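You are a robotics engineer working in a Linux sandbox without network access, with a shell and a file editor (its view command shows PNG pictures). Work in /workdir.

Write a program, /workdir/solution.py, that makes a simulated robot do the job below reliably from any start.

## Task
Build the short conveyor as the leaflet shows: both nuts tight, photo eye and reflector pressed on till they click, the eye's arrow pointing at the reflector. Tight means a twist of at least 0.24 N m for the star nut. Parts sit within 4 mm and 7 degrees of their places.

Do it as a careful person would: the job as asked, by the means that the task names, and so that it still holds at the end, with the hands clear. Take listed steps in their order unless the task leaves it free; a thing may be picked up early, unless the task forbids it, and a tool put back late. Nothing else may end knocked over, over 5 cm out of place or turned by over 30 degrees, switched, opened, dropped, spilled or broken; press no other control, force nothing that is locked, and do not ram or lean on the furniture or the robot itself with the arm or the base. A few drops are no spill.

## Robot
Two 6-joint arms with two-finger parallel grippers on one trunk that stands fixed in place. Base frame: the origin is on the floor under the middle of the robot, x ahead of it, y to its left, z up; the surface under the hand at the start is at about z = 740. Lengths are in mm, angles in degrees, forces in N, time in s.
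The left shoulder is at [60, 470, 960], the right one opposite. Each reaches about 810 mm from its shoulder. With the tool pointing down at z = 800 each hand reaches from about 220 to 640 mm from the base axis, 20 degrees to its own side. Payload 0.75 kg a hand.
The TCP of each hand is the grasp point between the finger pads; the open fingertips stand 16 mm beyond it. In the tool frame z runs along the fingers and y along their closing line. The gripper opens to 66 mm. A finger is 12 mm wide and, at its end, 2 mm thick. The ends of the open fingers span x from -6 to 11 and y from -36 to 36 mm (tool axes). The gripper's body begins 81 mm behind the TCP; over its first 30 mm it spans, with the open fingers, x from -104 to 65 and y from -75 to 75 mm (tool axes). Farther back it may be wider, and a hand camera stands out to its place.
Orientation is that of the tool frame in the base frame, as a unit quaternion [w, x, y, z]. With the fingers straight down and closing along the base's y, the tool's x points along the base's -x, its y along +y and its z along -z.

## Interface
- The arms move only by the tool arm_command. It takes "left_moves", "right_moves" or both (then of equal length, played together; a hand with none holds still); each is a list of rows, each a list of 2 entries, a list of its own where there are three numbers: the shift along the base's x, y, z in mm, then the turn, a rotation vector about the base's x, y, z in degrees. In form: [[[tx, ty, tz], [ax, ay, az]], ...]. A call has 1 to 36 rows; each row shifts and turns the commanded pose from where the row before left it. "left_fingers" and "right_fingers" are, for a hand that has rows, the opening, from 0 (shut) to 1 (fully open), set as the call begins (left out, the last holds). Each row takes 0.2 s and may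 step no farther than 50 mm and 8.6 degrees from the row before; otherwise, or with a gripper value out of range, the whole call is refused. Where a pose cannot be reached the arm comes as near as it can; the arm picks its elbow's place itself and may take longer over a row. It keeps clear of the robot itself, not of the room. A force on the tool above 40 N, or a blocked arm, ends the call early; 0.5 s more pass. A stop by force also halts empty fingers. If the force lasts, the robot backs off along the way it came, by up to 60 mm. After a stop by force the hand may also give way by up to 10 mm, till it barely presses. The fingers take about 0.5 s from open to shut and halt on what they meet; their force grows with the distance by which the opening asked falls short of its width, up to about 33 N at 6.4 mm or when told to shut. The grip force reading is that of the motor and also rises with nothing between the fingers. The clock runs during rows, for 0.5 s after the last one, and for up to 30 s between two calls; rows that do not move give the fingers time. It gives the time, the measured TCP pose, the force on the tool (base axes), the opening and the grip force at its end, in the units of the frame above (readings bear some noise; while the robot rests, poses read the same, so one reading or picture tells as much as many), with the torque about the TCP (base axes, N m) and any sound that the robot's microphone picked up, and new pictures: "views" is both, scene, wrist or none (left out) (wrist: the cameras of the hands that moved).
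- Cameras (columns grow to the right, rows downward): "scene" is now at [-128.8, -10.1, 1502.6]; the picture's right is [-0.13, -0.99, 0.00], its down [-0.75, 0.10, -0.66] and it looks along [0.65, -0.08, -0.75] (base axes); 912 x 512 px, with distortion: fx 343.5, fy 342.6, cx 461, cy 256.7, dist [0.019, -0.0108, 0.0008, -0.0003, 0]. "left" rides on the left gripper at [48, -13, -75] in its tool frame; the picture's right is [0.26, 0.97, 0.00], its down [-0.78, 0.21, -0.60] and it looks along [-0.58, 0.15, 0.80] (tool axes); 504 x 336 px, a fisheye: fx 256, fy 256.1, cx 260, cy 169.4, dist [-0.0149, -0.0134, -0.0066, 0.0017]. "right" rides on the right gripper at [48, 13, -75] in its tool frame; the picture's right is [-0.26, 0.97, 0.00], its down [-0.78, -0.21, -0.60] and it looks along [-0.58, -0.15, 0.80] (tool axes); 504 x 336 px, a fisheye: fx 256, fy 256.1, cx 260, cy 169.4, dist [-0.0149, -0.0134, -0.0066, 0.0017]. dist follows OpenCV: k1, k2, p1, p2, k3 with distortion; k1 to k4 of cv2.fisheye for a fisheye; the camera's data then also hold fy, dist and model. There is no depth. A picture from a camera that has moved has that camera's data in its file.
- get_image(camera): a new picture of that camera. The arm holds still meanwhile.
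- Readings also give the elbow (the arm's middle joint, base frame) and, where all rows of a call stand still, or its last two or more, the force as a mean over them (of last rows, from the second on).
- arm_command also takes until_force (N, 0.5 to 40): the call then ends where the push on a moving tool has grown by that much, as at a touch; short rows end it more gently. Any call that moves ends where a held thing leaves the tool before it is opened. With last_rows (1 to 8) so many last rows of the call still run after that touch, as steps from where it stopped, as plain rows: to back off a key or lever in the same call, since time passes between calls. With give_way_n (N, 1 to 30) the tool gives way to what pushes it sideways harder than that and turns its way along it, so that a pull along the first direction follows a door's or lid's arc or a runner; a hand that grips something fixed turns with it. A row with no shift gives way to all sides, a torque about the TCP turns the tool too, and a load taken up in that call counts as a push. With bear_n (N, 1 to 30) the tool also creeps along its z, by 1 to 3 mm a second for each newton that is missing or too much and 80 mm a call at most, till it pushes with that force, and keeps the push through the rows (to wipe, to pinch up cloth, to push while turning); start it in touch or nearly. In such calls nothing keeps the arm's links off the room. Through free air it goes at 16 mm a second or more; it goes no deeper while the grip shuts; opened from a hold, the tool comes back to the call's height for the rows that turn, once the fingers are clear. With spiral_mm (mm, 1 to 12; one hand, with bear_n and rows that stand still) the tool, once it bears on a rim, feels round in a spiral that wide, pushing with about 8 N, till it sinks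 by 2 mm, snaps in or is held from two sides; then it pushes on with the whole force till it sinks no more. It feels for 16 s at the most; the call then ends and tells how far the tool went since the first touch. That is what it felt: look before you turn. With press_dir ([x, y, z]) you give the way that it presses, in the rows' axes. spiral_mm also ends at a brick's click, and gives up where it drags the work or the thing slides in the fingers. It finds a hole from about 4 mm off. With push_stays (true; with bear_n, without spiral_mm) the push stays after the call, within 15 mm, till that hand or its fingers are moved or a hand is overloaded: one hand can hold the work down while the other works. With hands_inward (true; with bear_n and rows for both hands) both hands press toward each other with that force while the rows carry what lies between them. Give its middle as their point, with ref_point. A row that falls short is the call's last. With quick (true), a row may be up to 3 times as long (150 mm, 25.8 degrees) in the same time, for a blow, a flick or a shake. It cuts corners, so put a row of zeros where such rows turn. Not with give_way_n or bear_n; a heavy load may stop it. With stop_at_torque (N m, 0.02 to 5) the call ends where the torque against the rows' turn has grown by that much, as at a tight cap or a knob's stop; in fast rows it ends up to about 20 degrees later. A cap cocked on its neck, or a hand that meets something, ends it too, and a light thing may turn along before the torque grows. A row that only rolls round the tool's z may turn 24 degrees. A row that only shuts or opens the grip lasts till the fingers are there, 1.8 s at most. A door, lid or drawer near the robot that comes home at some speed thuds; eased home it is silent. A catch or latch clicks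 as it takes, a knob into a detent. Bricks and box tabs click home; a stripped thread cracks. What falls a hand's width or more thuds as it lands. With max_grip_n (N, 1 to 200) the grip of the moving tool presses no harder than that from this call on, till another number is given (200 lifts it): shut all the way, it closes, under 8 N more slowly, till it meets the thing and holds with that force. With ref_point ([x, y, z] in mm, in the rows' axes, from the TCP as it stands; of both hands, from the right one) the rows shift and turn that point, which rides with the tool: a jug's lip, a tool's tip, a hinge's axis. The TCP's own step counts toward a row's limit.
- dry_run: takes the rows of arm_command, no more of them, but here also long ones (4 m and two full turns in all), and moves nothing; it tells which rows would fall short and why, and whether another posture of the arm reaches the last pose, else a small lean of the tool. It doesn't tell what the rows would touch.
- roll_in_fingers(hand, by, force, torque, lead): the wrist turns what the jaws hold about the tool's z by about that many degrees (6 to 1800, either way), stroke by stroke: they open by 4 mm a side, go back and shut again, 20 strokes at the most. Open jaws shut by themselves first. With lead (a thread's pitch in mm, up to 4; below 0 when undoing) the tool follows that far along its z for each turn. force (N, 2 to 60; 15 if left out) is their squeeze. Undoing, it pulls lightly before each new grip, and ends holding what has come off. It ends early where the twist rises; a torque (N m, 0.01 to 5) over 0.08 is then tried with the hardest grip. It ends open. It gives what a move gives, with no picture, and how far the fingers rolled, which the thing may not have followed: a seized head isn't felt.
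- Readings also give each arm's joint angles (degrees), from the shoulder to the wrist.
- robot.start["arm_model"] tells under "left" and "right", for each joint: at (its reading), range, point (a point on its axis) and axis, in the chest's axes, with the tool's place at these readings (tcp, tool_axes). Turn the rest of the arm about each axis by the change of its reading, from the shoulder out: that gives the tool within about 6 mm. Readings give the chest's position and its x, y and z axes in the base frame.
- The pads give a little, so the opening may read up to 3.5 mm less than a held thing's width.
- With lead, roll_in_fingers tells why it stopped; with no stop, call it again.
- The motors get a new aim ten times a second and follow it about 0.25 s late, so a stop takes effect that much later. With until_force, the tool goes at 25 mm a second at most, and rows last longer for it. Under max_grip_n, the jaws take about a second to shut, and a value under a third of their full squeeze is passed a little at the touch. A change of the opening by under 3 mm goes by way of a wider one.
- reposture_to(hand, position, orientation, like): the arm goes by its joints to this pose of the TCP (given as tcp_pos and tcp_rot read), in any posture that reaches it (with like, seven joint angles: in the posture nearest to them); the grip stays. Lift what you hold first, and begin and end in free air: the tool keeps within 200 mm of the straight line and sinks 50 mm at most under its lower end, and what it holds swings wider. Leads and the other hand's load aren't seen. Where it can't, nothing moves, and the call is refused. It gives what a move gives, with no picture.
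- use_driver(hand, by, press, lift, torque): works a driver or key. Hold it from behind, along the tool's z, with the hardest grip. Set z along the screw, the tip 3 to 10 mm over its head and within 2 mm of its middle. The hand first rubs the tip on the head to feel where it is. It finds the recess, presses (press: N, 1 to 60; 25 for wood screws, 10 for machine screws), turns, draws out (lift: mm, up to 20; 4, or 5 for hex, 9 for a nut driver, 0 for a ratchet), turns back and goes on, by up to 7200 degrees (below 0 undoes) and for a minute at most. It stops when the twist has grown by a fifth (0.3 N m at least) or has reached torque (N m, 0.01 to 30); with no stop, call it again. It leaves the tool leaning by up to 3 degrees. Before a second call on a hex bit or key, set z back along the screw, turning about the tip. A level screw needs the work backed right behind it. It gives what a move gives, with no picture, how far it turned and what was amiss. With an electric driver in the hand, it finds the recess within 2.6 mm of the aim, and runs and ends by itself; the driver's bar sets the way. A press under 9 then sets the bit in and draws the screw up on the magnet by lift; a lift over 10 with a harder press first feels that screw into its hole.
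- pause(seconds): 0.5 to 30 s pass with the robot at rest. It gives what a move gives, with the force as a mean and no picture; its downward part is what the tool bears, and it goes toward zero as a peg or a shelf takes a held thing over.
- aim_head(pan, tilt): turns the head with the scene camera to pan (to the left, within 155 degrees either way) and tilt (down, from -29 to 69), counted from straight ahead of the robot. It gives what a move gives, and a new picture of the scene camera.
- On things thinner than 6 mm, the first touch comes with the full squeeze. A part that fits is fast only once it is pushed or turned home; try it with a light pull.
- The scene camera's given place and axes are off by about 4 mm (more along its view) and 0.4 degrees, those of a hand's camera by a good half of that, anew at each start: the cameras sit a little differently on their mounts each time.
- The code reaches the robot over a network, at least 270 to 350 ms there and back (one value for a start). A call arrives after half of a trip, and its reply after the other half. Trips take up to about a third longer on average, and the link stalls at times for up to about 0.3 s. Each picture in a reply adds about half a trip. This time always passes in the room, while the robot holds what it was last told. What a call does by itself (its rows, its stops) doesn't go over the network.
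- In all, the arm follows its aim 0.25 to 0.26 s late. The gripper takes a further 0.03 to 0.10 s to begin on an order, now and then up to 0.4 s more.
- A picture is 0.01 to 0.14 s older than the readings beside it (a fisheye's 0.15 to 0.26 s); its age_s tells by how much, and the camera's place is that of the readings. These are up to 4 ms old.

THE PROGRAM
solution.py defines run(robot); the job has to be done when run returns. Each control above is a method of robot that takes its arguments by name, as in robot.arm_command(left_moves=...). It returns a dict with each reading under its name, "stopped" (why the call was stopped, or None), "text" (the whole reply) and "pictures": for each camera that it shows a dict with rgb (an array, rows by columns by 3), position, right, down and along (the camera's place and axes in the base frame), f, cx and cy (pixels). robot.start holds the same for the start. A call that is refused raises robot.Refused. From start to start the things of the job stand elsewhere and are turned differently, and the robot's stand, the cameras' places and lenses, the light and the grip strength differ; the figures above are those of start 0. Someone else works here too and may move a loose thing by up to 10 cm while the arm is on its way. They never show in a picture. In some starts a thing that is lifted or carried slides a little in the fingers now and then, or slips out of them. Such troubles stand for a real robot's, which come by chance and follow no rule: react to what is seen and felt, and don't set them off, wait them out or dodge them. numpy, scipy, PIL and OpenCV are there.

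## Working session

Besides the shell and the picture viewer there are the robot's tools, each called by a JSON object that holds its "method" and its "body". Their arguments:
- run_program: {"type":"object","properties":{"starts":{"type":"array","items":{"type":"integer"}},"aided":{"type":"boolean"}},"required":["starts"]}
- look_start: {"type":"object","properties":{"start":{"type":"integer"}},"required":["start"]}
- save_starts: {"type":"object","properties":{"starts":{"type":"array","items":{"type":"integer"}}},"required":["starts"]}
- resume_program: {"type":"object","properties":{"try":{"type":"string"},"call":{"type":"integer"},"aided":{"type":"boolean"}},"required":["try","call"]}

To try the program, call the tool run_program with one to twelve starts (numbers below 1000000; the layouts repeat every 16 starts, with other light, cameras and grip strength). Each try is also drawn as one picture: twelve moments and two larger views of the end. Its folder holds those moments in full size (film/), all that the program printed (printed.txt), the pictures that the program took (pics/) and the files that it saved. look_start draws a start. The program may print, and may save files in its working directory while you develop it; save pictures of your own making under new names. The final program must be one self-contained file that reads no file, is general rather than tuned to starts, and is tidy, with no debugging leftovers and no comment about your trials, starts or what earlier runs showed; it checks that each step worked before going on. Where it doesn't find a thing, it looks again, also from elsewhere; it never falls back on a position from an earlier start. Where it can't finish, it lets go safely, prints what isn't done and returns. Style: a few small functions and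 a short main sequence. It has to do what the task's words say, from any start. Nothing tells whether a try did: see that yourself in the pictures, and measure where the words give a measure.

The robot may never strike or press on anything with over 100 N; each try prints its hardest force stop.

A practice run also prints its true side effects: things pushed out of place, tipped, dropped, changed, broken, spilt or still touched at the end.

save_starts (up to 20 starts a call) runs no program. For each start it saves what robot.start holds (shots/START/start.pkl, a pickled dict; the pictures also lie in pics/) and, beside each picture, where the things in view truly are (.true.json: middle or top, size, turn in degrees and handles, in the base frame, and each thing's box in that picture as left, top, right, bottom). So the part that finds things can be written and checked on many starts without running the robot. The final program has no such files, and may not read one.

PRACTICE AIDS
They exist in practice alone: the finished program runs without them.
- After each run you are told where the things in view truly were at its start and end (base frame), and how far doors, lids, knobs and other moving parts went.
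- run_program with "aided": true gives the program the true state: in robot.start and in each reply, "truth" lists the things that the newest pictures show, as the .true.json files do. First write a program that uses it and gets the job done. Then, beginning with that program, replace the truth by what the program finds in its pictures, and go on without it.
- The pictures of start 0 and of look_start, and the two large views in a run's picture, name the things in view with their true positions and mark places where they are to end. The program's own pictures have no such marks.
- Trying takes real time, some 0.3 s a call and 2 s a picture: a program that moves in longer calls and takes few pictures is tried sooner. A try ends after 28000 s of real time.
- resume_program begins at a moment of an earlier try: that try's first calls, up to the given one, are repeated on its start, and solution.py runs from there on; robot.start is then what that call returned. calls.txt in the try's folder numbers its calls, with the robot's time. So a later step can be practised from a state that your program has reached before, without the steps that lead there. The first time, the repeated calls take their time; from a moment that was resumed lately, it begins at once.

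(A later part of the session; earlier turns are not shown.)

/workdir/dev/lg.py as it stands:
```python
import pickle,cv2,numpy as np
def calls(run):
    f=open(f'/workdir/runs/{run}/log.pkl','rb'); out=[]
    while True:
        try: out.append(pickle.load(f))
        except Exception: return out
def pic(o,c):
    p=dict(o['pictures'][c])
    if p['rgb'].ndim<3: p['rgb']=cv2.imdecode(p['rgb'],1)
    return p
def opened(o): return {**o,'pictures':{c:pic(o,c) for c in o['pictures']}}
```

```bash
cd /workdir && cat src/f_plan.py src/h_look.py
```

```text
# ---------------------------------------------------------------- planning

def crowding(room):
    return 10 / max(room, 0.7) - 10 / AMPLE


@functools.cache
def assembly(fitted):
    """The frame with so many of its seats filled."""
    solids = [apply(seat.place, solid) for seat in SEATS[:fitted] for solid in seat.kind.shape.solids]
    return Shape(frame_solids() + solids, step=4, crease=0.5, lowest=3)


@dataclasses.dataclass(eq=False)
class Seat:
    """A place on the frame, how deep its part goes in, and how far the tool may lean there."""
    kind: Kind
    place: np.ndarray
    depth: float
    lean: float
    drop: float = 0  # how high over it the fingers let go
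    release: float = 10  # how far they open for that

    def crowding(self):
        """For each turn and grip, the cost of the hand's nearness to the assembly and of looking away from it."""
        tools = self.kind.tools(shift(z=self.drop) @ self.place, "hold")
        cost = np.full(tools.shape[:2], 3 * HARD)
        for index in zip(*np.nonzero(-tools[..., 2, 2] > np.cos(np.radians(self.lean)))):
            body = hand(self.kind.grips[index[1]].width + 2), tools[index]
            outward = max(0, unit(-tools[index][:2, 0]) @ unit(self.place[:2, 3]) + 0.5) * (not self.kind.long)
            cost[index] = crowding(gap(body, [(assembly(SEATS.index(self)), np.eye(4))])) + 1.5 * outward
        return cost

    def costs(self, arm, frame):
        """For each turn and grip, the cost of fitting the part with the frame at this place."""
        cost = self.crowding + arm.strain(self.kind.tools(frame @ self.place, "hold"), self.kind.weight)
        return cost + 20 * (cost > HARD)


SEATS = [Seat(STOP, shift(STOP_SLOT, 0, 24), 26, 32),
         *(Seat(ROLLER, shift(x, 0, 39), 35, 50, 4) for x in SLOTS[:3]),
         Seat(BRAKE, shift(SLOTS[3], 0, 39), 35, 50, 9, 5),
         *(Seat(BAR, shift(0, y, 50), 34, 32) for y in (RAIL, -RAIL)),
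         *(Seat(NUT, shift(0, y, 76), 8, 1) for y in (RAIL, -RAIL)),
         Seat(REFLECTOR, shift(POST[0], -POST[1], 66), 10, 22),
         Seat(EYE, shift(*POST, 66), 10, 22)]
DETOUR = 2.5  # the cost of putting a part down on the way
Plan = collections.namedtuple("Plan", "cost arm grip pick spot")


def planar(place):
    return np.r_[place[:2, 3], heading(place[:3, 0])]


def on_bench_all(poses):
    return np.array([on_bench(*each) for each in poses])


def least(room, kind, places):
    """The least value of a map along the rim of a kind's footprint, for each of the places."""
    corners = kind.shape.corners[ConvexHull(kind.shape.corners[:, :2]).vertices]
    rim = np.vstack([np.linspace(a, b, 2 + int(np.linalg.norm(b - a) / 15))
                     for a, b in zip(corners, np.roll(corners, 1, 0))])
    return room[cells(rim @ np.swapaxes(places[..., :3, :3], -1, -2) + places[..., None, :3, 3])].min(-1)


class Layout:
    """What stands where on the bench, and how it is best moved."""

    def __init__(self, arms, bench, things):
        self.arms, self.bench, self.fitted = arms, bench, 0
        self.frame, *self.parts = things
        rollers = footprints([part.body for part in self.parts if part.kind.raised])
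        self.cradle = signed_distance(filled(rollers) if rollers.any() else rollers)

    @property
    def assembly(self):
        return assembly(self.fitted), self.frame.place

    def others(self, thing):
        return [part.body for part in self.parts if part is not thing] + [self.assembly] * (thing is not self.frame)

    def gap(self, body, thing):
        """The room round a body that belongs to the handling of a thing."""
        return min(gap(body, self.others(thing) + [(TRUNK, np.eye(4))]), self.bench.gap(body))

    def stand_costs(self, places):
        """For each of these places of the frame, the cost of filling its empty seats there."""
        overhang = -least(self.bench.inside, FRAME, places)
        cost = 1.5 * (overhang > 18) + overhang.clip(0) / 40 + (overhang - 75).clip(0) ** 2 / 50
        cost += 60 / least(self.cradle, FRAME, places).clip(1, None)
        for seat in SEATS[self.fitted:]:
            arms = self.arms
            if seat.kind.raised:
                arms = [min(arms, key=lambda arm: self.cradle[cells(arm.shoulder)])]
            cost += np.min([seat.costs(arm, places).min((-2, -1)) for arm in arms], axis=0)
        return cost

    def stand(self):
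        """The place on the bench at which the frame's seats are best within reach."""
        places = on_bench_all(itertools.product(range(375, 480, 10), range(-45, 46, 15), (170, 180, 190, 200)))
        return places[self.stand_costs(places).argmin()]

    def frame_at_stand(self):
        here, there = self.stand_costs(np.array([self.frame.place, self.stand]))
        return here < there + (HARD if self.fitted else 3.5)

    def way_to_stand(self):
        """Places of the frame on its way to the stand, bowed to keep clear of other things."""
        start, t = planar(self.frame.place), np.linspace(0, 1, 60)[:, None]
        change = planar(self.stand) - start
        change[2] = wrap(change[2])
        parts = [signed_distance(footprints([part.body])) for part in self.parts]

        def cost(way):
            fixed = least(np.minimum(self.cradle, self.bench.clear + 15), FRAME, way).clip(None, 30)
            return (np.sum([least(room, FRAME, way).min() < 20 for room in parts]) - fixed.min() / 4
                    - fixed.mean() / 4 + np.linalg.norm(np.diff(way[:, :2, 3], axis=0), axis=1).sum() / 100)

        bows = itertools.product((0, -0.25 * abs(change[0])), np.array([0, -0.3, 0.3, -0.6]) * abs(change[2]), [0])
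        return min((on_bench_all(start + t * change + np.sin(np.pi * t) * bow) for bow in bows), key=cost)

    def drag_grips(self, way):
        """As much of the way as two grips on the frame allow, and these grips."""
        tools = FRAME.tools(way, "hold")[:, 0]
        crowded = [crowding(min(gap((hand(grip.opening), grip.pick), [(self.assembly[0], np.eye(4))]),
                                self.gap((hand(grip.opening), tool), self.frame)))
                   for grip, tool in zip(FRAME.grips, tools[0])]
        left, right = (np.maximum.accumulate(arm.strain(tools)) + crowded for arm in self.arms)
        cost = left[:, :, None] + right[:, None]
        for points in (tools[..., :3, 3], tools[..., :3, 3] - 140 * tools[..., :3, 2]):
            apart = points[:, :, None] - points[:, None]
            near = (np.linalg.norm(apart, axis=-1) < 225) | (apart[..., 1] < -20)
            cost += 100 * np.logical_or.accumulate(near)
        done = np.linspace(0, 1, len(way))
        last = np.argmin(cost.min((1, 2)) - 8 * done - 3 * (done == 1) + 100 * (done < 0.15))
        indices = np.unravel_index(cost[last].argmin(), cost.shape[1:])
        return way[:last + 1], {arm: FRAME.grips[index] for arm, index in zip(self.arms, indices)}

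    def pick_costs(self, arm, part):
        """For each turn and grip, the cost of picking a part up."""
        tools = part.kind.tools(part.place, "pick")
        cost = arm.strain(tools, part.kind.weight) + [grip.cost for grip in part.kind.grips]
        cost += (3 - np.einsum("...ij,ij", tools[..., :3, :3], arm.tool[:3, :3])) / 20
        for index in zip(*np.nonzero(cost < HARD)):
            cost[index] += crowding(self.gap((hand(part.kind.grips[index[1]].opening), tools[index]), part))
        return cost + 20 * (cost > HARD)

    def plan(self, part, seat, way):
        """The best next move of a part toward its seat: into it, or to a spot clear of the frame's way."""
        kind, swept = part.kind, signed_distance(footprints([(FRAME.shape, place) for place in way]))
        picks = {arm: self.pick_costs(arm, part) for arm in self.arms}
        fits = {arm: seat.costs(arm, way[-1]).min(0) for arm in self.arms}
        fits = {arm: cost + (cost - 1).clip(0) ** 2 * (not kind.raised) for arm, cost in fits.items()}
        in_the_way = len(way) > 1 and least(swept, kind, part.place) < 20

        def plan_for(cost, arm, grip, spot=None):
            pick = kind.tools(part.place, "pick")[picks[arm][:, grip].argmin(), grip]
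            return Plan(cost, arm, grip, pick, spot)

        totals = [(picks[arm].min(0) + (fits[arm] + 100 * in_the_way) * (not part.flat), arm) for arm in self.arms]
        best = min((plan_for(total.min(), arm, total.argmin()) for total, arm in totals), key=first)
        if best.cost < 2 * DETOUR or kind.raised or part.flat:
            return best
        for cost, arm, grip, spot in self.detours(part, picks, fits, swept):
            tools = kind.tools(spot, "hold")[:, grip]
            body = hand(kind.grips[grip].opening), tools[arm.strain(tools).argmin()]
            best = min(best, plan_for(cost + crowding(self.gap(body, part)), arm, grip, spot), key=first)
        return best

    def nearest(self, parts, seat, way):
        return min((part for part in parts if part.kind is seat.kind), key=lambda part: self.plan(part, seat, way).cost)

    def spots(self, part):
        """Free places for a part on the bench, and the room round each."""
        yaws = range(0, 360 // min(len(part.kind.alike), 6), 30)
        spots = on_bench_all(itertools.product(range(270, 640, 25), range(-660, 661, 30), yaws))
        room = np.minimum.reduce([self.bench.room + 10, self.cradle, signed_distance(footprints(self.others(part)))])
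        free = least(room, part.kind, spots)
        chosen = np.nonzero(free > 25)[0]
        chosen = chosen[::1 + len(chosen) // 1200]
        return spots[chosen], free[chosen]

    def free_spot(self, load):
        spots, free = self.spots(load.part)
        apart = np.linalg.norm(spots[:, :2, 3] - load.arm.tool[:2, 3], axis=1)
        strain = load.arm.strain(load.tool_for(spots[:, None] @ load.part.kind.alike)).min(1)
        return spots[np.argmin(strain + 100 / free + apart / 200)]

    def meeting(self, load, taker):
        """The place in the air at which the other hand best takes a part over, and the turn and grip for that."""
        kind, giver = load.part.kind, (hand(load.grip.opening), inv(load.held))
        up = unit((0, 0, 1) - unit(giver[1][:3, 2] * (np.ptp(kind.shape.corners, axis=0) < 25)))
        level = pose(rotation=Rotation.align_vectors([(0, 0, 1)], [up])[0].as_matrix())
        places = on_bench_all(itertools.product((380, 420, 460), (-50, 0, 50), range(0, 360, 15)))
        places = shift(z=170) @ places @ level
        crowded = [[5 * crowding(gap((hand(grip.opening + 14), half @ grip.pick), [giver])) + grip.cost
                    + 100 * (grip.hold[2, 2] > -0.7) for grip in kind.grips] for half in kind.alike]
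        cost = taker.strain(kind.tools(places, "hold")) + crowded
        cost += load.arm.strain(load.tool_for(places))[:, None, None]
        where, half, grip = np.unravel_index(cost.argmin(), cost.shape)
        return places[where], kind.alike[half], kind.grips[grip]

    def detours(self, part, picks, fits, swept):
        """The most promising (cost, arm, grip, spot) for putting a part down on the bench."""
        kind, (spots, free) = part.kind, self.spots(part)
        apart = np.linalg.norm(spots[:, :2, 3] - part.place[:2, 3], axis=1)
        own = DETOUR + 40 / free + apart / 500 + 100 * (apart < 40)
        margin = least(swept, kind, spots)
        holds = {arm: arm.strain(kind.tools(spots, "hold")).min(1) for arm in self.arms}
        for arm, other in itertools.product(self.arms, repeat=2):
            onward = (holds[other] + fits[other]).min(1) + 40 / margin.clip(1, None) + 100 * (margin < 35)
            if other is not arm:
                onward = np.minimum(onward, holds[other].min(1) + fits[other].min() + 3 * DETOUR)
            total = picks[arm].min(0) + holds[arm] + (own + onward)[:, None]
            for spot in np.argsort(total.min(1))[:12]:
                yield total[spot].min(), arm, total[spot].argmin(), spots[spot]


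# ---------------------------------------------------------------- looking

PANS = (0, 15, -15)


@dataclasses.dataclass
class Load:
    """A part in a hand."""
    arm: Arm
    part: Thing
    grip: Grip
    held: np.ndarray  # its pose in the tool frame
    origin: np.ndarray  # where it was picked up
    target: np.ndarray = None  # its pose on the frame, once it is bound there
    tries: int = 0
    turned: float = 0

    def tool_for(self, place):
        return place @ inv(self.held)

    def askew(self, place):
        """Whether it has turned too far in the fingers to be fitted at this place."""
        extra = self.arm.strain(self.tool_for(place)) - self.arm.strain(place @ self.grip.hold)
        return extra > HARD / 2 or self.part.kind is NUT and self.held[2, 2] > -0.985

    @property
    def gripped(self):
        return abs(self.arm.width - self.grip.width) < 6


class Watcher:
    """Keeps track of where things are."""

    def __init__(self, robot):
        self.hands, self.layout, self.scene_error = Hands(robot), None, np.eye(4)
        self.load = None  # what a hand holds
        self.placed = None  # the load that was let go at its seat and doesn't count as fitted yet

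    def scene(self, pan):
        picture = self.hands.call("aim_head", pan=pan, tilt=50)["pictures"]["scene"]
        return View(picture, self.scene_error @ camera_pose(picture))

    def get_ready(self, pan):
        """Finds the whole kit on the bench and calibrates the arms on the frame."""
        self.hands.send({arm: arm.commands([arm.parking]) for arm in self.hands.arms}, fingers=66)
        view = self.scene(pan)
        bench = Bench(view)
        bench.confine(view)
        things = find_parts(view, KIT)
        if len(things) < len(KIT):
            raise Trouble("some parts of the kit are not to be seen")
        frame = calibrate(self.hands, things[0].place)
        self.scene_error = shift(*(frame - things[0].place)[:2, 3])
        for thing in things:
            thing.place = self.scene_error @ thing.place
        things[0].place = frame
        self.layout = Layout(self.hands.arms, bench, things)

    def survey(self, pan):
        """Looks over the bench for things that aren't where they were."""
        def evidence(part):
            edges, _ = view.fit(part.kind.shape, part.place, (3, 3, 1, 0.3, 0.3, 3), (3, 2, 2))
            return max(view.coloured(part.kind, part.place), edges - 0.15)

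        layout, view = self.layout, self.scene(pan)
        layout.bench.confine(view)
        self.find_frame(view)
        set_in = [self.placed.part] if self.placed else []
        view.leave_out([layout.assembly] + [part.body for part in set_in])
        there = {part: evidence(part) for part in layout.parts if part not in set_in}
        view.leave_out([part.body for part in there if there[part] > 0.5])
        for part in there:
            for found in find_parts(view, [part.kind]) if there[part] <= 0.5 else ():
                view.blockers.pop()
                if evidence(found) > there[part] + 0.2:
                    part.place = found.place

    def find_frame(self, view):
        """Follows the frame in a scene picture, if it has moved."""
        def fit(start):
            return view.fit(shape, start, (8, 8, 1, 0.3, 0.3, 4), (4, 3, 2, 2))

        shape, expected = self.layout.assembly
        score, place = fit(expected)
        if score < 0.55 and (found := search(view, FRAME)[1]) is not None:
            score, place = max((score, place), fit(view.settle(FRAME, found)[1]), key=first)
        if np.abs(step_between(expected, place) * (1, 1, 0, 0, 0, 3)).max() > 6:
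            self.layout.frame.place = on_bench(*planar(place))

    def view(self, arm):
        picture = self.hands.picture(arm)
        return View(picture, arm.tool @ arm.mount, [(jaws(round(arm.width)), arm.tool)])

    def look_at(self, arm, part):
        """Corrects the part's place from a picture of the hand's camera."""
        def fit(start):
            score, place = view.fit(kind.shape, start, (5, 5, 2, 0.5, 0.5, 4), (8, 6, 4, 3, 2, 2))
            return score * (view.coloured(kind, place) > (0.3 if score > 0.78 else 0.6)), place

        view, kind = self.view(arm), part.kind
        view.blockers.append(self.layout.assembly)
        view.open = view.open * (1 - view.covered(self.layout.others(part)))
        score, place = fit(part.place)
        if score < 0.75:
            starts = [shift(x, y) @ part.place for x, y in itertools.product(range(-20, 21, 10), repeat=2)]
            found = [view.find(kind, part.place[:2, 3], radius, [rest])[1]
                     for radius in (25, 130) for rest in kind.rests()]
            starts += [view.settle(kind, start)[1] for start in found if start is not None]
            score, place = max(map(fit, starts), key=first)
        if kind is NUT and score:
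            score, place = view.settle_nut(place)
        if score < 0.6:
            raise Trouble(f"the {kind.name} isn't where it was")
        if kind is EYE:
            place = max(place @ HALF_TURNS, key=lambda each: view.brightness(apply(each, ARROW_BASE)))
        part.place = place

    def look_at_frame(self, view):
        """The frame's pose as this arm, bent by its load, has to reckon with it."""
        def fit(start):
            return view.fit(shape, start, (6, 6, 6, 1, 1, 2), (8, 6, 4, 3, 2, 2))

        shape, expected = self.layout.assembly
        score, place = max(fit(expected), fit(shift(z=5) @ expected), key=first)
        if score < 0.65:
            offsets = itertools.product((-9, 0, 9), (-9, 0, 9), [2], [0], [0], (-4, 0, 4))
            score, place = max((score, place), *(fit(stepped(expected, offset)) for offset in offsets), key=first)
        if score < 0.5:
            raise Trouble("the frame isn't where it was")
        self.layout.frame.place = on_bench(*planar(place))
        return place

    def look_in_hand(self):
        """Finds how the held part sits in the fingers; gives a view of what lies beyond it."""
        def fit(slid, tipped, spread, reaches):
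            start = shift(*slid * down) @ shift(z=PAD) @ turn(y=tipped) @ shift(z=-PAD) @ load.held
            spins, spread = (range(-30, 30, 10), (*spread[:5], 4)) if kind is NUT else ([0], spread)
            return max((own.fit(kind.shape, start @ turn(z=spin), spread, reaches) for spin in spins), key=first)

        load, kind, view = self.load, self.load.part.kind, self.view(self.load.arm)
        own, down = View(view.picture, load.arm.mount, [(jaws(round(load.arm.width)), pose())]), -load.arm.tool[2, :3]
        score, held = fit(0, 0, (1.5, 0.5, 1.5, 0.3, 0.7, 0.3), (4, 3, 2, 2))
        for enough, slides, tips in ((0.7, (0, 4, 8, 13), (0, -6, 6)),
                                     (0.55 * (kind.long or kind is NUT), (0, 6, -6, -11), range(-30, 31, 6))):
            for slid, tipped in itertools.product(slides, tips) if score < enough else ():
                other, place = fit(slid, tipped, (3, 0.7, 3, 1, 3, 1), (8, 6, 4, 3, 2, 2))
                score, held = max((score, held), (other - 0.15, place), key=first)
        if score < 0.3 and kind.long or not load.gripped:
            raise Trouble(f"the {kind.name} doesn't sit in the fingers")
        load.held, load.part.place = held, load.arm.tool @ held
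        view.blockers.append(load.part.body)
        return view
```

```bash
cd /workdir && cat src/i_move.py src/j_build.py src/z_main.py
```

```text
# ---------------------------------------------------------------- handling

class Mover(Watcher):
    """Picks parts up and puts them down, and moves the frame."""

    def bodies(self, arm, tool):
        """The hand, and what it holds, at a pose of the tool."""
        load = [(self.load.part.kind.shape, tool @ self.load.held)] if self.holds(arm) else []
        return [(hand(round(arm.width)), tool), *load]

    def room(self, arm, tool):
        return min(self.layout.gap(body, self.load and self.load.part) for body in self.bodies(arm, tool))

    def travel(self, arm, goal, **options):
        """Takes the hand to the goal over whatever stands between."""
        start, best = arm.tool, (-np.inf,)
        way = arm.way(start, goal)
        for level in min(start[2, 3], goal[2, 3]) + np.arange(0, 220, 15):
            heights = np.linspace(max(start[2, 3], level), max(goal[2, 3], level), len(way))
            raised = [shift(z=height - tool[2, 3]) @ tool for height, tool in zip(heights, way)]
            room = min(self.room(arm, tool) for tool in raised)
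            best = max(best, (room - level / 50, raised), key=first)
            if room >= AMPLE:
                break
        up, over = best[1][0], best[1][-1]
        if up[2, 3] > start[2, 3] + 5:
            self.hands.move(arm, up, speed=15)
        self.hands.move(arm, over, speed=20 if self.load else 30, **options)
        if over[2, 3] > goal[2, 3] + 5:
            self.hands.move(arm, goal, speed=15)

    def park(self, but=None):
        for arm in self.hands.arms:
            if arm is not but and not arm.parked:
                self.travel(arm, arm.parking)

    def close_in(self, arm, goal, opening):
        """Takes the open fingers along their length to the goal."""
        self.hands.reach(arm, goal @ shift(z=-28), 3, fingers=opening)
        self.hands.move(arm, goal @ shift(z=-10), speed=8)
        self.hands.reach(arm, goal, 1.5, speed=8)

    def shut(self, load):
        self.hands.rest([load.arm], 4, fingers=0)
        if not -6 < load.arm.width - load.grip.width < 5 + 9 * (load.grip.pick != load.grip.hold).any():
            raise Trouble(f"the fingers missed the {load.part.kind.name}")

    def pick(self, part, seat, way):
        """Looks at the part, grips it and gives the plan for it."""
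        plan = self.layout.plan(part, seat, way)
        for back in (90, 45, 45, 45):
            arm, last = plan.arm, plan.pick
            if arm.strain(last) > 4 * HARD or apply(last, HAND_CORNERS)[:, 2].min() < BENCH:
                raise Trouble(f"the {part.kind.name} is out of reach")
            self.park(but=arm)
            self.travel(arm, last @ shift(z=-back), fingers=66)
            self.look_at(arm, part)
            plan = self.layout.plan(part, seat, way)
            if back < 90 and plan.arm is arm and np.abs(step_between(last, plan.pick)).max() < 6:
                break
        else:
            arm = plan.arm
            self.park(but=arm)
            self.travel(arm, plan.pick @ shift(z=-45), fingers=66)
        grip = part.kind.grips[plan.grip]
        self.close_in(arm, plan.pick, grip.opening)
        off = (inv(plan.pick) @ arm.tool)[:3, 3]
        load = Load(arm, part, grip, inv(grip.hold @ shift(off[0], 0, off[2])), part.place)
        self.shut(load)
        self.load = load
        return plan

    def holds(self, arm):
        return self.load is not None and self.load.arm is arm

    def let_go(self, arm, opening):
        if self.holds(arm):
            self.load = None
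        self.hands.rest([arm], 3, fingers=opening)
        self.hands.move(arm, arm.tool @ shift(z=-45), speed=10)

    def put_down(self, spot):
        load, arm = self.load, self.load.arm
        spot = min(spot @ load.part.kind.alike, key=lambda place: arm.strain(load.tool_for(place)))
        self.travel(arm, load.tool_for(shift(z=30) @ spot))
        self.look_in_hand()
        self.hands.reach(arm, load.tool_for(shift(z=12) @ spot), 3)
        slid = np.clip((load.tool_for(spot) - spot @ load.grip.hold)[2, 3], 0, 10)
        self.hands.move(arm, load.tool_for(shift(z=-1 - slid / 2) @ spot), speed=5)
        load.part.place = spot
        self.let_go(arm, load.grip.opening)

    def put_away(self):
        """Puts the held part on a free spot; a roller, or a part that is held from its side, goes back."""
        load = self.load
        back = load.part.kind.raised or load.grip.hold[2, 2] > -0.3
        self.put_down(load.origin if back else self.layout.free_spot(load))

    def hand_over(self):
        """Passes a part that was picked up on its side to the other hand, which then holds it from the top."""
        given, part = self.load, self.load.part
        taker, = (arm for arm in self.hands.arms if arm is not given.arm)
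        place, half, grip = self.layout.meeting(given, taker)
        self.travel(given.arm, given.tool_for(place))
        self.look_in_hand()
        self.travel(taker, part.place @ half @ grip.pick @ shift(z=-70), fingers=66)
        view = self.view(taker)
        view.blockers.append((jaws(round(given.arm.width)), given.arm.tool))
        starts = [shift(*offset) @ part.place for offset in itertools.product((-8, 0, 8), repeat=3)]
        score, place = max((view.fit(part.kind.shape, start, (6, 6, 6, 2, 2, 2)) for start in starts), key=first)
        self.close_in(taker, (place if score > 0.5 else part.place) @ half @ grip.pick, grip.opening + 14)
        taken = Load(taker, part, grip, inv(grip.hold), given.origin)
        self.shut(taken)
        self.load = taken
        self.let_go(given.arm, given.grip.opening)
        self.park(but=taker)

    def draw_back(self):
        """Takes the hands off the work after a trouble, with what they still hold."""
        if self.load and not self.load.gripped:
            self.load = None
        for arm in sorted(self.hands.arms, key=self.holds):
            if not self.holds(arm) and not arm.parked:
                self.let_go(arm, min(arm.width + 14, 66))
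            elif arm.tool[2, 3] < BENCH + 125:
                self.hands.move(arm, shift(z=50) @ arm.tool, speed=8)

    def drag(self, way):
        """Two hands take the frame along as much of the way as their reach allows."""
        hands, layout = self.hands, self.layout
        way, grips = layout.drag_grips(way)
        for arm, grip in grips.items():
            self.travel(arm, way[0] @ grip.pick @ shift(z=-70), fingers=grip.opening + 8)
            self.close_in(arm, self.look_at_frame(self.view(arm)) @ grip.pick, grip.opening + 8)
        hands.rest(hands.arms, 4, fingers=0)
        holds = {arm: inv(way[0]) @ arm.tool for arm in grips}
        try:
            for places in (way[1:], way[-1:]):
                hands.send({arm: arm.commands(places @ hold) for arm, hold in holds.items()})
        finally:
            ends = [planar(arm.tool @ inv(hold)) for arm, hold in holds.items()]
            layout.frame.place = on_bench(*np.mean(ends, axis=0)[:2], ends[0][2] + wrap(ends[1][2] - ends[0][2]) / 2)
        for arm in grips:
            hands.relax(arm)
        hands.rest(hands.arms, 3, fingers=42)
        hands.send({arm: arm.commands([arm.tool @ shift(z=-60)], 15) for arm in grips})
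        self.look_at_frame(self.view(hands.left))


# ---------------------------------------------------------------- fitting

NUT_RUN, NUT_TURNS = 7, 3.5  # how far a nut runs down its stud, and in how many turns at the least
TIGHT = 0.36  # the twist, in N m as read, at which a nut is tight with some to spare
FULL_ROLL = 155  # how far the last joint turns from its middle


class Builder(Mover):
    """Fits the parts to the frame."""

    @property
    def missing(self):
        return SEATS[self.layout.fitted if self.layout else 0:]

    def outlook(self, over):
        """A tool pose near this one from which the camera sees enough of the frame past the held part."""
        arm, best = self.load.arm, (np.inf,)
        point = apply(inv(self.layout.frame.place) @ over, self.load.held[:3, 3])
        for aside in sorted(itertools.product(*[range(-80, 81, 40)] * 2, (0, 30)), key=np.linalg.norm):
            tool = shift(*aside) @ over
            cost = np.linalg.norm(aside) / 200 + (arm.strain(tool) - arm.strain(over)).clip(0) / 10
            if cost < best[0] - 0.15:
                view = View(self.hands.last_picture[arm], tool @ arm.mount, self.bodies(arm, tool))
                view.blockers[0] = jaws(round(arm.width)), tool
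                cost += view.doubt(*self.layout.assembly, point) + crowding(self.room(arm, tool)) / 2
                best = min(best, (cost, tool), key=first)
        return best[1]

    def line_up(self, target, height):
        """Brings the held part to a height over its target on the frame; gives the tool pose for the target."""
        load, arm = self.load, self.load.arm
        self.travel(arm, self.outlook(load.tool_for(shift(z=height + 15) @ self.layout.frame.place @ target)))
        frame = self.look_at_frame(self.look_in_hand())
        if load.askew(frame @ target):
            load.target = None
            raise Trouble(f"the {load.part.kind.name} sits askew in the fingers")
        self.travel(arm, load.tool_for(shift(z=height + 15) @ frame @ target))
        for _ in range(3):
            view = self.look_in_hand()
            frame = view.fit(self.layout.assembly[0], frame, (1, 1, 1, 0.2, 0.2, 0.2), (3, 2, 2))[1]
            goal = load.tool_for(frame @ target)
            for above in (8, 3, 0):
                self.hands.move(arm, shift(z=height + above) @ goal, speed=8)
            if np.linalg.norm(step_between(arm.tool, goal) * (1, 1, 0, 2, 2, 2)) < 1.5:
                break
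            self.hands.move(arm, shift(z=height + 15) @ goal)
        return goal

    def lower(self, goal, patience=1):
        """Lets the held part down until it is at the goal or rests on something; tells whether it got there."""
        arm, stalls = self.load.arm, 0
        for _ in range(20):
            left = arm.tool[2, 3] - goal[2, 3]
            if left < 1.5 or stalls == patience:
                break
            height = max(left - 7, 0)
            self.hands.move(arm, shift(z=height) @ goal, speed=5)
            stalls = stalls + 1 if arm.tool[2, 3] - goal[2, 3] > (left + height) / 2 else 0
        return left < 3.5

    def is_down(self, place):
        """Whether the hand's camera shows both ends of the held part down at this place."""
        self.look_in_hand()
        return self.load.part.kind.lift(self.load.part.place, place) < 5

    def work_in(self, goal):
        """Lets the held part down to the goal, feeling round where it catches; tells whether it got there."""
        arm, kind, place, goal = self.load.arm, self.load.part.kind, goal @ self.load.held, goal.copy()
        for yaw in (0, 0, 0, 1, -1, 0):
            if self.lower(stepped(goal, np.r_[0, 0, 0, 0, 0, yaw])):
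                if kind is BAR:
                    self.hands.press(arm, 8, spiral_mm=3)
                if not kind.long or self.is_down(place):
                    return True
            before = arm.tool[2, 3]
            self.hands.press(arm, 8, spiral_mm=4)
            if arm.tool[2, 3] < before - 2:
                goal[:2, 3] = arm.tool[:2, 3]
        return self.lower(goal)

    def dip_in(self, tool):
        """Takes a roller, whose drum would touch the rails at this tool pose, between them with its near end first."""
        arm, place = self.load.arm, tool @ self.load.held
        away = place[:3, 1] * np.sign(place[:3, 1] @ (place[:3, 3] - arm.shoulder))
        for back, down, tilt in ((1, 0, 7), (3.5, 5, 4), (3.5, 11, 0)):
            step = np.r_[-back * away - (0, 0, down), tilt * np.cross(away, (0, 0, 1))]
            self.hands.move(arm, self.load.tool_for(stepped(place, step)), speed=3)

    def insert(self, seat, goal):
        """Brings the held part home, or a nut onto its stud; tells whether it went."""
        hands, load, kind = self.hands, self.load, seat.kind
        if kind in (ROLLER, BRAKE):
            self.dip_in(shift(z=seat.depth - seat.drop) @ goal)
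            return self.lower(goal, patience=2) and self.is_down(goal @ load.held)
        if kind in (EYE, REFLECTOR):
            hands.sounds = ""
            self.work_in(shift(z=4) @ goal)
            hands.press(load.arm, 20)
            return hands.clicked
        went = self.work_in(shift(z=NUT_RUN * (kind is NUT)) @ goal)
        if went and kind is NUT:
            hands.press(load.arm, 6, spiral_mm=3)
            return np.linalg.norm((load.arm.tool - goal)[:2, 3]) < 6.5
        return went

    def fit(self, seat):
        """Sets the held part into its seat and lets go of it."""
        load, arm = self.load, self.load.arm
        for _ in range(3):
            if self.insert(seat, self.line_up(shift(z=seat.drop) @ load.target, seat.depth - seat.drop + 3)):
                break
            self.hands.move(arm, shift(z=seat.depth + 15) @ arm.tool, speed=8)
        else:
            raise Trouble(f"the {seat.kind.name} doesn't go into its seat")
        self.load, self.placed = None, load
        load.part.place = self.layout.frame.place @ load.target
        if seat.kind is NUT:
            self.stroke(load)
        self.let_go(arm, load.grip.width + seat.release)
        self.confirm(seat)

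    def stroke(self, nut):
        """Turns the gripped nut as far as the wrist allows; tells whether it got tight."""
        hands, arm, before = self.hands, nut.arm, nut.arm.rolled
        stopped = hands.roll(arm, max(FULL_ROLL - before, 1), 4.2, stop_at_torque=0.3)["stopped"]
        nut.turned += arm.rolled - before
        return stopped and any(hands.roll(arm, 3)[arm.name + "_moment"][2] > TIGHT for _ in range(4))

    def tighten(self, nut, frame):
        """Runs a nut down its stud, stroke by stroke, until it is tight."""
        hands, arm = self.hands, nut.arm
        middle = (shift(z=0.5) @ frame @ nut.target @ nut.grip.hold)[:3, 3]
        hands.roll(arm, FULL_ROLL - arm.rolled)
        hands.find_axis(arm, -300)
        for _ in range(12):
            goal = shift(*middle) @ turn(z=heading(arm.tool[:3, 1]) - 90) @ DOWN
            if np.linalg.norm(step_between(arm.tool, goal)) > 4.5:
                self.close_in(arm, shift(z=2.5) @ goal, 52)
            self.shut(nut)
            if self.stroke(nut) and nut.turned > 360 * NUT_TURNS:
                return self.let_go(arm, 52)
            hands.rest([arm], 2, fingers=52)
            hands.roll(arm, -60 * max((arm.rolled + FULL_ROLL + 10) // 60, 0))
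        raise Trouble("the star nut doesn't get tight")

    def look_at_seat(self, back):
        """The frame's pose, and whether the part that was set in sits right, as seen from so far behind its grip."""
        load, arm, kind = self.placed, self.placed.arm, self.placed.part.kind
        load.part.place = self.layout.frame.place @ load.target
        tool = load.tool_for(load.part.place) @ shift(z=-back)
        if np.linalg.norm(step_between(arm.tool, tool)) > 20:
            self.travel(arm, tool)
        self.hands.rest([arm], 2, fingers=66)
        view = self.view(arm)
        view.blockers.append(load.part.body)
        frame = self.look_at_frame(view)
        view.blockers[-1] = self.layout.assembly[0], frame
        score, place = view.fit(kind.shape, frame @ load.target, (2, 2, 3, 2, 2, 1), (4, 3, 2, 2))
        shows = score > 0.53 or not kind.long and view.coloured(kind, place) > 0.6
        return frame, shows and kind.lift(place, frame @ load.target) < 4

    def confirm(self, seat):
        """Counts the part that was set in as fitted, or takes hold of it again if it doesn't sit right."""
        load, (frame, right) = self.placed, self.look_at_seat(45)
        if seat.kind is NUT:
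            self.tighten(load, frame)
        elif not right and not self.look_at_seat(80)[1]:
            goal = load.tool_for(frame @ shift(z=seat.drop) @ load.target)
            self.close_in(load.arm, goal, load.grip.width + seat.release)
            self.shut(load)
            self.load, self.placed = load, None
            raise Trouble(f"the {seat.kind.name} doesn't sit right")
        self.placed = None
        self.layout.parts.remove(load.part)
        self.layout.fitted += 1

    def carry(self, part, seat, way):
        """Takes a part into its seat, or to a spot on the way there."""
        plan = self.pick(part, seat, way)
        if part.flat:
            self.hand_over()
            self.put_away()
        elif plan.spot is not None:
            self.put_down(plan.spot)
        elif len(way) > 1:
            self.let_go(plan.arm, self.load.grip.opening)
        else:
            costs = seat.costs(plan.arm, self.layout.frame.place)[:, plan.grip]
            self.load.target = seat.place @ seat.kind.alike[costs.argmin()]
            self.fit(seat)

    def bring_frame(self):
        """Takes a part out of the frame's way to its stand, or else the frame along that way."""
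        layout = self.layout
        way, waiting = layout.way_to_stand(), list(layout.parts)
        for seat in sorted(self.missing, key=lambda seat: seat.kind is not BAR):
            if not seat.kind.raised:
                part = layout.nearest(waiting, seat, way)
                waiting.remove(part)
                if part.flat or layout.plan(part, seat, way).spot is not None:
                    return self.carry(part, seat, way)
        self.drag(way)

    def go_on_with_load(self, seat):
        self.load.tries += 1
        self.park(but=self.load.arm)
        if self.load.target is None or self.load.tries > 2 + 2 * bool(seat.kind.raised):
            self.put_away()
        else:
            self.fit(seat)

    def step(self, troubles):
        """Does the next piece of the job; after troubles it looks from another side."""
        layout, seat, pan = self.layout, self.missing[0], PANS[troubles % len(PANS)]
        if troubles:
            self.draw_back()
        if not layout:
            return self.get_ready(pan)
        if self.load:
            return self.go_on_with_load(seat)
        if troubles > 3:
            self.placed = None
        self.park()
        self.survey(pan)
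        if self.placed:
            self.confirm(seat)
        elif layout.frame_at_stand():
            self.carry(layout.nearest(layout.parts, seat, [layout.frame.place]), seat, [layout.frame.place])
        else:
            self.bring_frame()

    def stand_clear(self):
        """Puts down what is still held and takes the hands away."""
        self.draw_back()
        if self.load:
            self.put_away()
        if self.layout:
            self.park()


# ---------------------------------------------------------------- the job

MOST_STEPS, MOST_TROUBLES = 50, 7  # in all, and one after another


def worked(action, *arguments):
    try:
        action(*arguments)
    except Trouble as trouble:
        print("Trouble:", trouble)
        return False
    return True


def run(robot):
    builder, troubles = Builder(robot), 0
    for _ in range(MOST_STEPS):
        troubles = 0 if worked(builder.step, troubles) else troubles + 1
        if not builder.missing or troubles == MOST_TROUBLES:
            break
    if not any(worked(builder.stand_clear) for _ in range(3)):
        print("Not done: the hands are not clear")
    for seat in builder.missing:
        print("Not done: the", seat.kind.name)
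```

```bash
cd /workdir && cat dev/rec.py dev/tail.py dev/sol.py dev/show.sh; ls runs/021_start152 | head -20
```

```text
# ---- dev recorder
import pickle as _pk, time as _tm
np.set_printoptions(precision=1, suppress=True, linewidth=170)
class Rec:
    def __init__(s,robot):
        s.r=robot; s.start=robot.start; s.Refused=robot.Refused; s.f=open('log.pkl','wb'); s.n=0; s.tag=''; s.t=0
        s.put('start',{},robot.start)
    def put(s,name,kw,out):
        o=dict(out)
        o['pictures']={c:{**p,'rgb':cv2.imencode('.png',p['rgb'])[1]} for c,p in (out.get('pictures') or {}).items()}
        _pk.dump((s.n,s.tag,name,kw,o),s.f); s.f.flush(); s.t=out.get('time_s',s.t)
    def __getattr__(s,name):
        def call(**kw):
            assert s.n<1400,'too many calls'
            out=getattr(s.r,name)(**kw); s.n+=1; s.put(name,kw,out); return out
        return call
_L=[]
def log(*a):
    if not _L: _L.append(open('dev.txt','w'))
    print(*a,file=_L[0],flush=True)

# ---- dev tracing
import os as _os, traceback as _tb
_best={}; _R=[None]; _depth=[0]; _fits=[]
_os.makedirs('ov',exist_ok=True); cv2.setNumThreads(1)
def _short(x):
    if isinstance(x,np.ndarray) and x.shape==(4,4): return str(np.r_[x[:3,3],heading(x[:3,0]),np.degrees(np.arccos(min(1,abs(x[2,2]))))])
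    if isinstance(x,Thing): return x.kind.name+_short(x.place)
    if isinstance(x,Arm): return x.name
    if isinstance(x,Seat): return f'seat{SEATS.index(x)}'
    if isinstance(x,tuple) and hasattr(x,'_fields') and 'spot' in x._fields: return f'plan({x.cost:.1f} {x.arm.name} g{x.grip} {_short(x.pick)} {None if x.spot is None else planar(x.spot)})'
    if isinstance(x,(int,float,bool,str,np.floating,np.bool_)): return str(round(float(x),1)) if isinstance(x,float) else str(x)
    return ''
_DZ={'conveyor frame':42,'guide bar':13,'star nut':10,'end stop':30,'photo eye':19,'reflector':22}
def _true(b,name,P):
    T=[t for t in b.hands.reply.get('truth') or [] if name in t['name'] and 'cradle' not in t['name']]
    if T:
        t=min(T,key=lambda t:np.linalg.norm(t['centre']-P[:3,3])); c=apply(P,(0,0,_DZ.get(t['name'],0)))
        log(' '*_depth[0]+' T',name,'est-true',c-t['centre'],'yaw %.1f true %.0f tilt %.0f'%(heading(P[:3,0]),t['yaw'],t['tilt']),np.array(t['centre']))
def _truth(b,name,a,r):
    if name=='look_at': _true(b,a[1].kind.name,a[1].place)
    if name=='look_in_hand': _true(b,b.load.part.kind.name,b.load.part.place)
    if name=='look_at_frame': _true(b,'frame',r)
    if name=='look_at_seat': log(' '*_depth[0]+' verdict',r[1]); _true(b,b.placed.part.kind.name,r[0]@b.placed.target)
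def _trace(cls,name):
    f=getattr(cls,name)
    def g(self,*a,**k):
        log(' '*_depth[0]+f'>{name} #{_R[0].n} t{_R[0].t:.0f}',*[_short(x) for x in a]); _depth[0]+=1; _R[0].tag=name
        try: r=f(self,*a,**k)
        except Trouble as e: log(' '*_depth[0]+f'!{name}',e); raise
        finally: _depth[0]-=1
        if name in('look_at','look_in_hand','look_at_frame','look_at_seat'): _truth(self,name,a,r)
        if _short(r): log(' '*_depth[0]+f'<{name}',_short(r))
        return r
    setattr(cls,name,g)
for _c in (Watcher,Mover,Builder):
    for _n in [n for n,f in vars(_c).items() if callable(f) and n[0]!='_' and n not in('view','park','bodies','room','scene','holds')]: _trace(_c,_n)
_fit=View.fit
def _fit2(self,shape,place,spread,*a):
    sc,P=_fit(self,shape,place,spread,*a)
    if __import__('sys')._getframe(1).f_code.co_name not in('settle','evidence') and __import__('sys')._getframe(2).f_code.co_name!='settle':
        n=f'{_R[0].n:04d}_{sum(x==_R[0].n for x in _fits)}'; _fits.append(_R[0].n)
        if sc>=_best.get((_R[0].n,id(shape)),0): log(' '*_depth[0]+f'fit {n} {sc:.2f}',step_between(place,P)); _best[_R[0].n,id(shape)]=sc+.01
        _pk.dump((self.camera,place,P,sc,_R[0].tag,self.edges(shape,P)[1].astype(np.float32)),open(f'ov/{n}.pkl','wb'))
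    return sc,P
View.fit=_fit2
_move=Hands.move
def _move2(self,arm,*goals,**k):
    r=_move(self,arm,*goals,**k); log(' '*_depth[0]+f'. #{_R[0].n} z{goals[-1][2,3]-BENCH:.0f} err',step_between(goals[-1],arm.tool),'F',np.array(r[arm.name+'_wrist_force']).round(),'w',arm.width,'Mz',r[arm.name+'_moment'][2],r['stopped'] or ''); return r
Hands.move=_move2
_roll=Hands.roll
def _roll2(self,arm,angle,*a,**k):
    b=arm.tool; j=arm.joints[5]; r=_roll(self,arm,angle,*a,**k); T=[(t['centre'][2],t['yaw']) for t in r.get('truth') or [] if 'nut' in t['name'] and np.linalg.norm(t['centre']-arm.tool[:3,3])<50]
    log(' '*_depth[0]+f'o #{_R[0].n} by {arm.joints[5]-j:.0f} z{arm.tool[2,3]-BENCH:.0f} d',(arm.tool-b)[:3,3],'tilt',np.degrees(arm.tool[:2,2]),'F',np.array(r[arm.name+'_wrist_force']).round(),'w',arm.width,'Mz',r[arm.name+'_moment'][2],T,(r['stopped'] or '')[:50]); return r
Hands.roll=_roll2
_press=Hands.press
def _press2(self,arm,force,*a,**k):
    b=arm.tool; r=_press(self,arm,force,*a,**k)
    log(' '*_depth[0]+f'p #{_R[0].n} {force} {k or ""} z{arm.tool[2,3]-BENCH:.1f} d',(arm.tool-b)[:3,3],'F',r.get(arm.name+'_mean force'),'went',r.get(f'the {arm.name} tool went since the first touch'),r.get('heard',''),(r['stopped'] or '')[:50]); return r
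Hands.press=_press2
_lift=Kind.lift
def _lift2(self,*a):
    r=_lift(self,*a); log(' '*_depth[0]+f'lift {r:.1f}'); return r
Kind.lift=_lift2
_fa=Hands.find_axis
def _fa2(self,arm,a):
    b=arm.axis; _fa(self,arm,a); log(' '*_depth[0]+'axis',np.degrees(arm.axis-b))
Hands.find_axis=_fa2
_note=Hands.note
def _note2(self,r):
    _note(self,r)
    extra=[l for l in r['text'].split('\n') if not any(l.startswith(p) for p in('time_s','left','right','chest','head ','The picture','pictures','stops so far'))and l.strip()]
    if extra: log(' '*_depth[0]+f'~ #{_R[0].n}',' | '.join(extra)[:400])
    return r
Hands.note=_note2
_run=run
def run(robot):
    _R[0]=Rec(robot); t0=_tm.process_time()
    try: _run(_R[0])
    except Exception: log(_tb.format_exc()); print(_tb.format_exc()[-200:])
    print('sim',round(_R[0].t),'cpu',round(_tm.process_time()-t0))
import glob,sys,os,time,json,pickle
sys.path.insert(0,'/workdir/dev')
for _f in sorted(glob.glob('/workdir/src/[a-z]_*.py')):
    exec(compile(open(_f).read(),_f,'exec'))
from lg import *
np.set_printoptions(precision=2, suppress=True, linewidth=170)
def overlay(v,items,s=2,rot=True):
    im=cv2.resize(v.picture['rgb'][:,:,::-1],None,fx=s,fy=s,interpolation=cv2.INTER_CUBIC)
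    for it in items:
        for u in v.edges(it[0],it[1])[1]: cv2.circle(im,(int((u[0]+.5)*s*16-8),int((u[1]+.5)*s*16-8)),12,it[2] if len(it)>2 else (255,0,255),-1,cv2.LINE_AA,4)
    return np.ascontiguousarray(im[::-1,::-1]) if rot and v.picture['model']=='fisheye' else im
def sheet(ims,cols,out='/tmp/a.png',scale=1):
    H=max(i.shape[0] for i in ims);W=max(i.shape[1] for i in ims)
    ims=[np.pad(i,((0,H-i.shape[0]),(0,W-i.shape[1]),(0,0))) for i in ims]
    while len(ims)%cols: ims.append(np.zeros_like(ims[0]))
    im=np.vstack([np.hstack(ims[i:i+cols]) for i in range(0,len(ims),cols)])
    cv2.imwrite(out,cv2.resize(im,None,fx=scale,fy=scale,interpolation=cv2.INTER_AREA))
def scatter(x,y,cols,sizes,title,W=400,H=210,yr=None):
    im=np.full((H,W,3),255,np.uint8); x0,x1=x.min(),x.max()+1e-6; y0,y1=yr or (y.min(),y.max()+1e-6)
    st=10**np.floor(np.log10((y1-y0)/2)); st*=(5 if (y1-y0)/st>15 else 1)
    for g in np.arange(np.ceil(y0/st)*st,y1,st):
        v=int(H-10-(g-y0)/(y1-y0)*(H-25)); cv2.line(im,(0,v),(W,v),(220,220,220)); cv2.putText(im,f'{g:.1f}',(0,v),0,.33,(0,0,0))
    for a,b,c,s in zip(x,y,cols,sizes): cv2.circle(im,(int(30+(a-x0)/(x1-x0)*(W-40)),int(H-10-(b-y0)/(y1-y0)*(H-25))),int(s),tuple(map(int,c)),-1)
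    cv2.putText(im,f'{title} x {x0:.0f}..{x1:.0f}',(40,11),0,.38,(0,0,0)); return im
#!/bin/bash
# show.sh run from to  (call numbers)
awk -v a=$2 -v b=$3 '{ if (match($0,/#[0-9]+/)) n=substr($0,RSTART+1,RLENGTH-1)+0; if (n>=a && n<=b) print }' /workdir/runs/$1/dev.txt | sed -E 's/ +/ /g; s/\[ /[/g; s/ \]/]/g; s/stopped in row/STOP/; s/\(the readings are.*//; s/; the commanded pose is.*//' | grep -v "^ ~ #[0-9]* STOP" | grep -vE "^ (File|[~^]+|return|try:|self\.|r=|raise|builder\.|goal =)|^Traceback|^During|^$" | cut -c1-${4:-150}
calls.txt
dev.txt
film
film.png
log.pkl
ov
pics
printed.txt
solution.py
```

```bash
cd /workdir && cat runs/021_start152/printed.txt | cut -c1-150; grep -n '!' runs/021_start152/dev.txt | head -8 | cut -c1-160; head -5 runs/021_start152/calls.txt | cut -c1-250
```

```text
Trouble: stopped in row 1 (right hand): the held thing left the tool; the commanded pose is now the measured one
Trouble: the guide bar isn't where it was
Trouble: the fingers missed the guide bar
Trouble: the fingers missed the guide bar
Trouble: the fingers missed the guide bar
Trouble: the fingers missed the guide bar
Trouble: the fingers missed the guide bar
Trouble: the fingers missed the guide bar
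Not done: the guide bar
Not done: the guide bar
Not done: the star nut
Not done: the star nut
Not done: the reflector
Not done: the photo eye
sim 1162 cpu 105
767:     !travel stopped in row 1 (right hand): the held thing left the tool; the commanded pose is now the measured one
768:    !line_up stopped in row 1 (right hand): the held thing left the tool; the commanded pose is now the measured one
769:   !fit stopped in row 1 (right hand): the held thing left the tool; the commanded pose is now the measured one
770:  !carry stopped in row 1 (right hand): the held thing left the tool; the commanded pose is now the measured one
771: !step stopped in row 1 (right hand): the held thing left the tool; the commanded pose is now the measured one
900:    !look_at the guide bar isn't where it was
901:   !pick the guide bar isn't where it was
902:  !carry the guide bar isn't where it was
1 6.2 s arm_command
2 7.7 s aim_head
3 20.6 s arm_command
4 21.6 s arm_command
5 25.5 s arm_command
```

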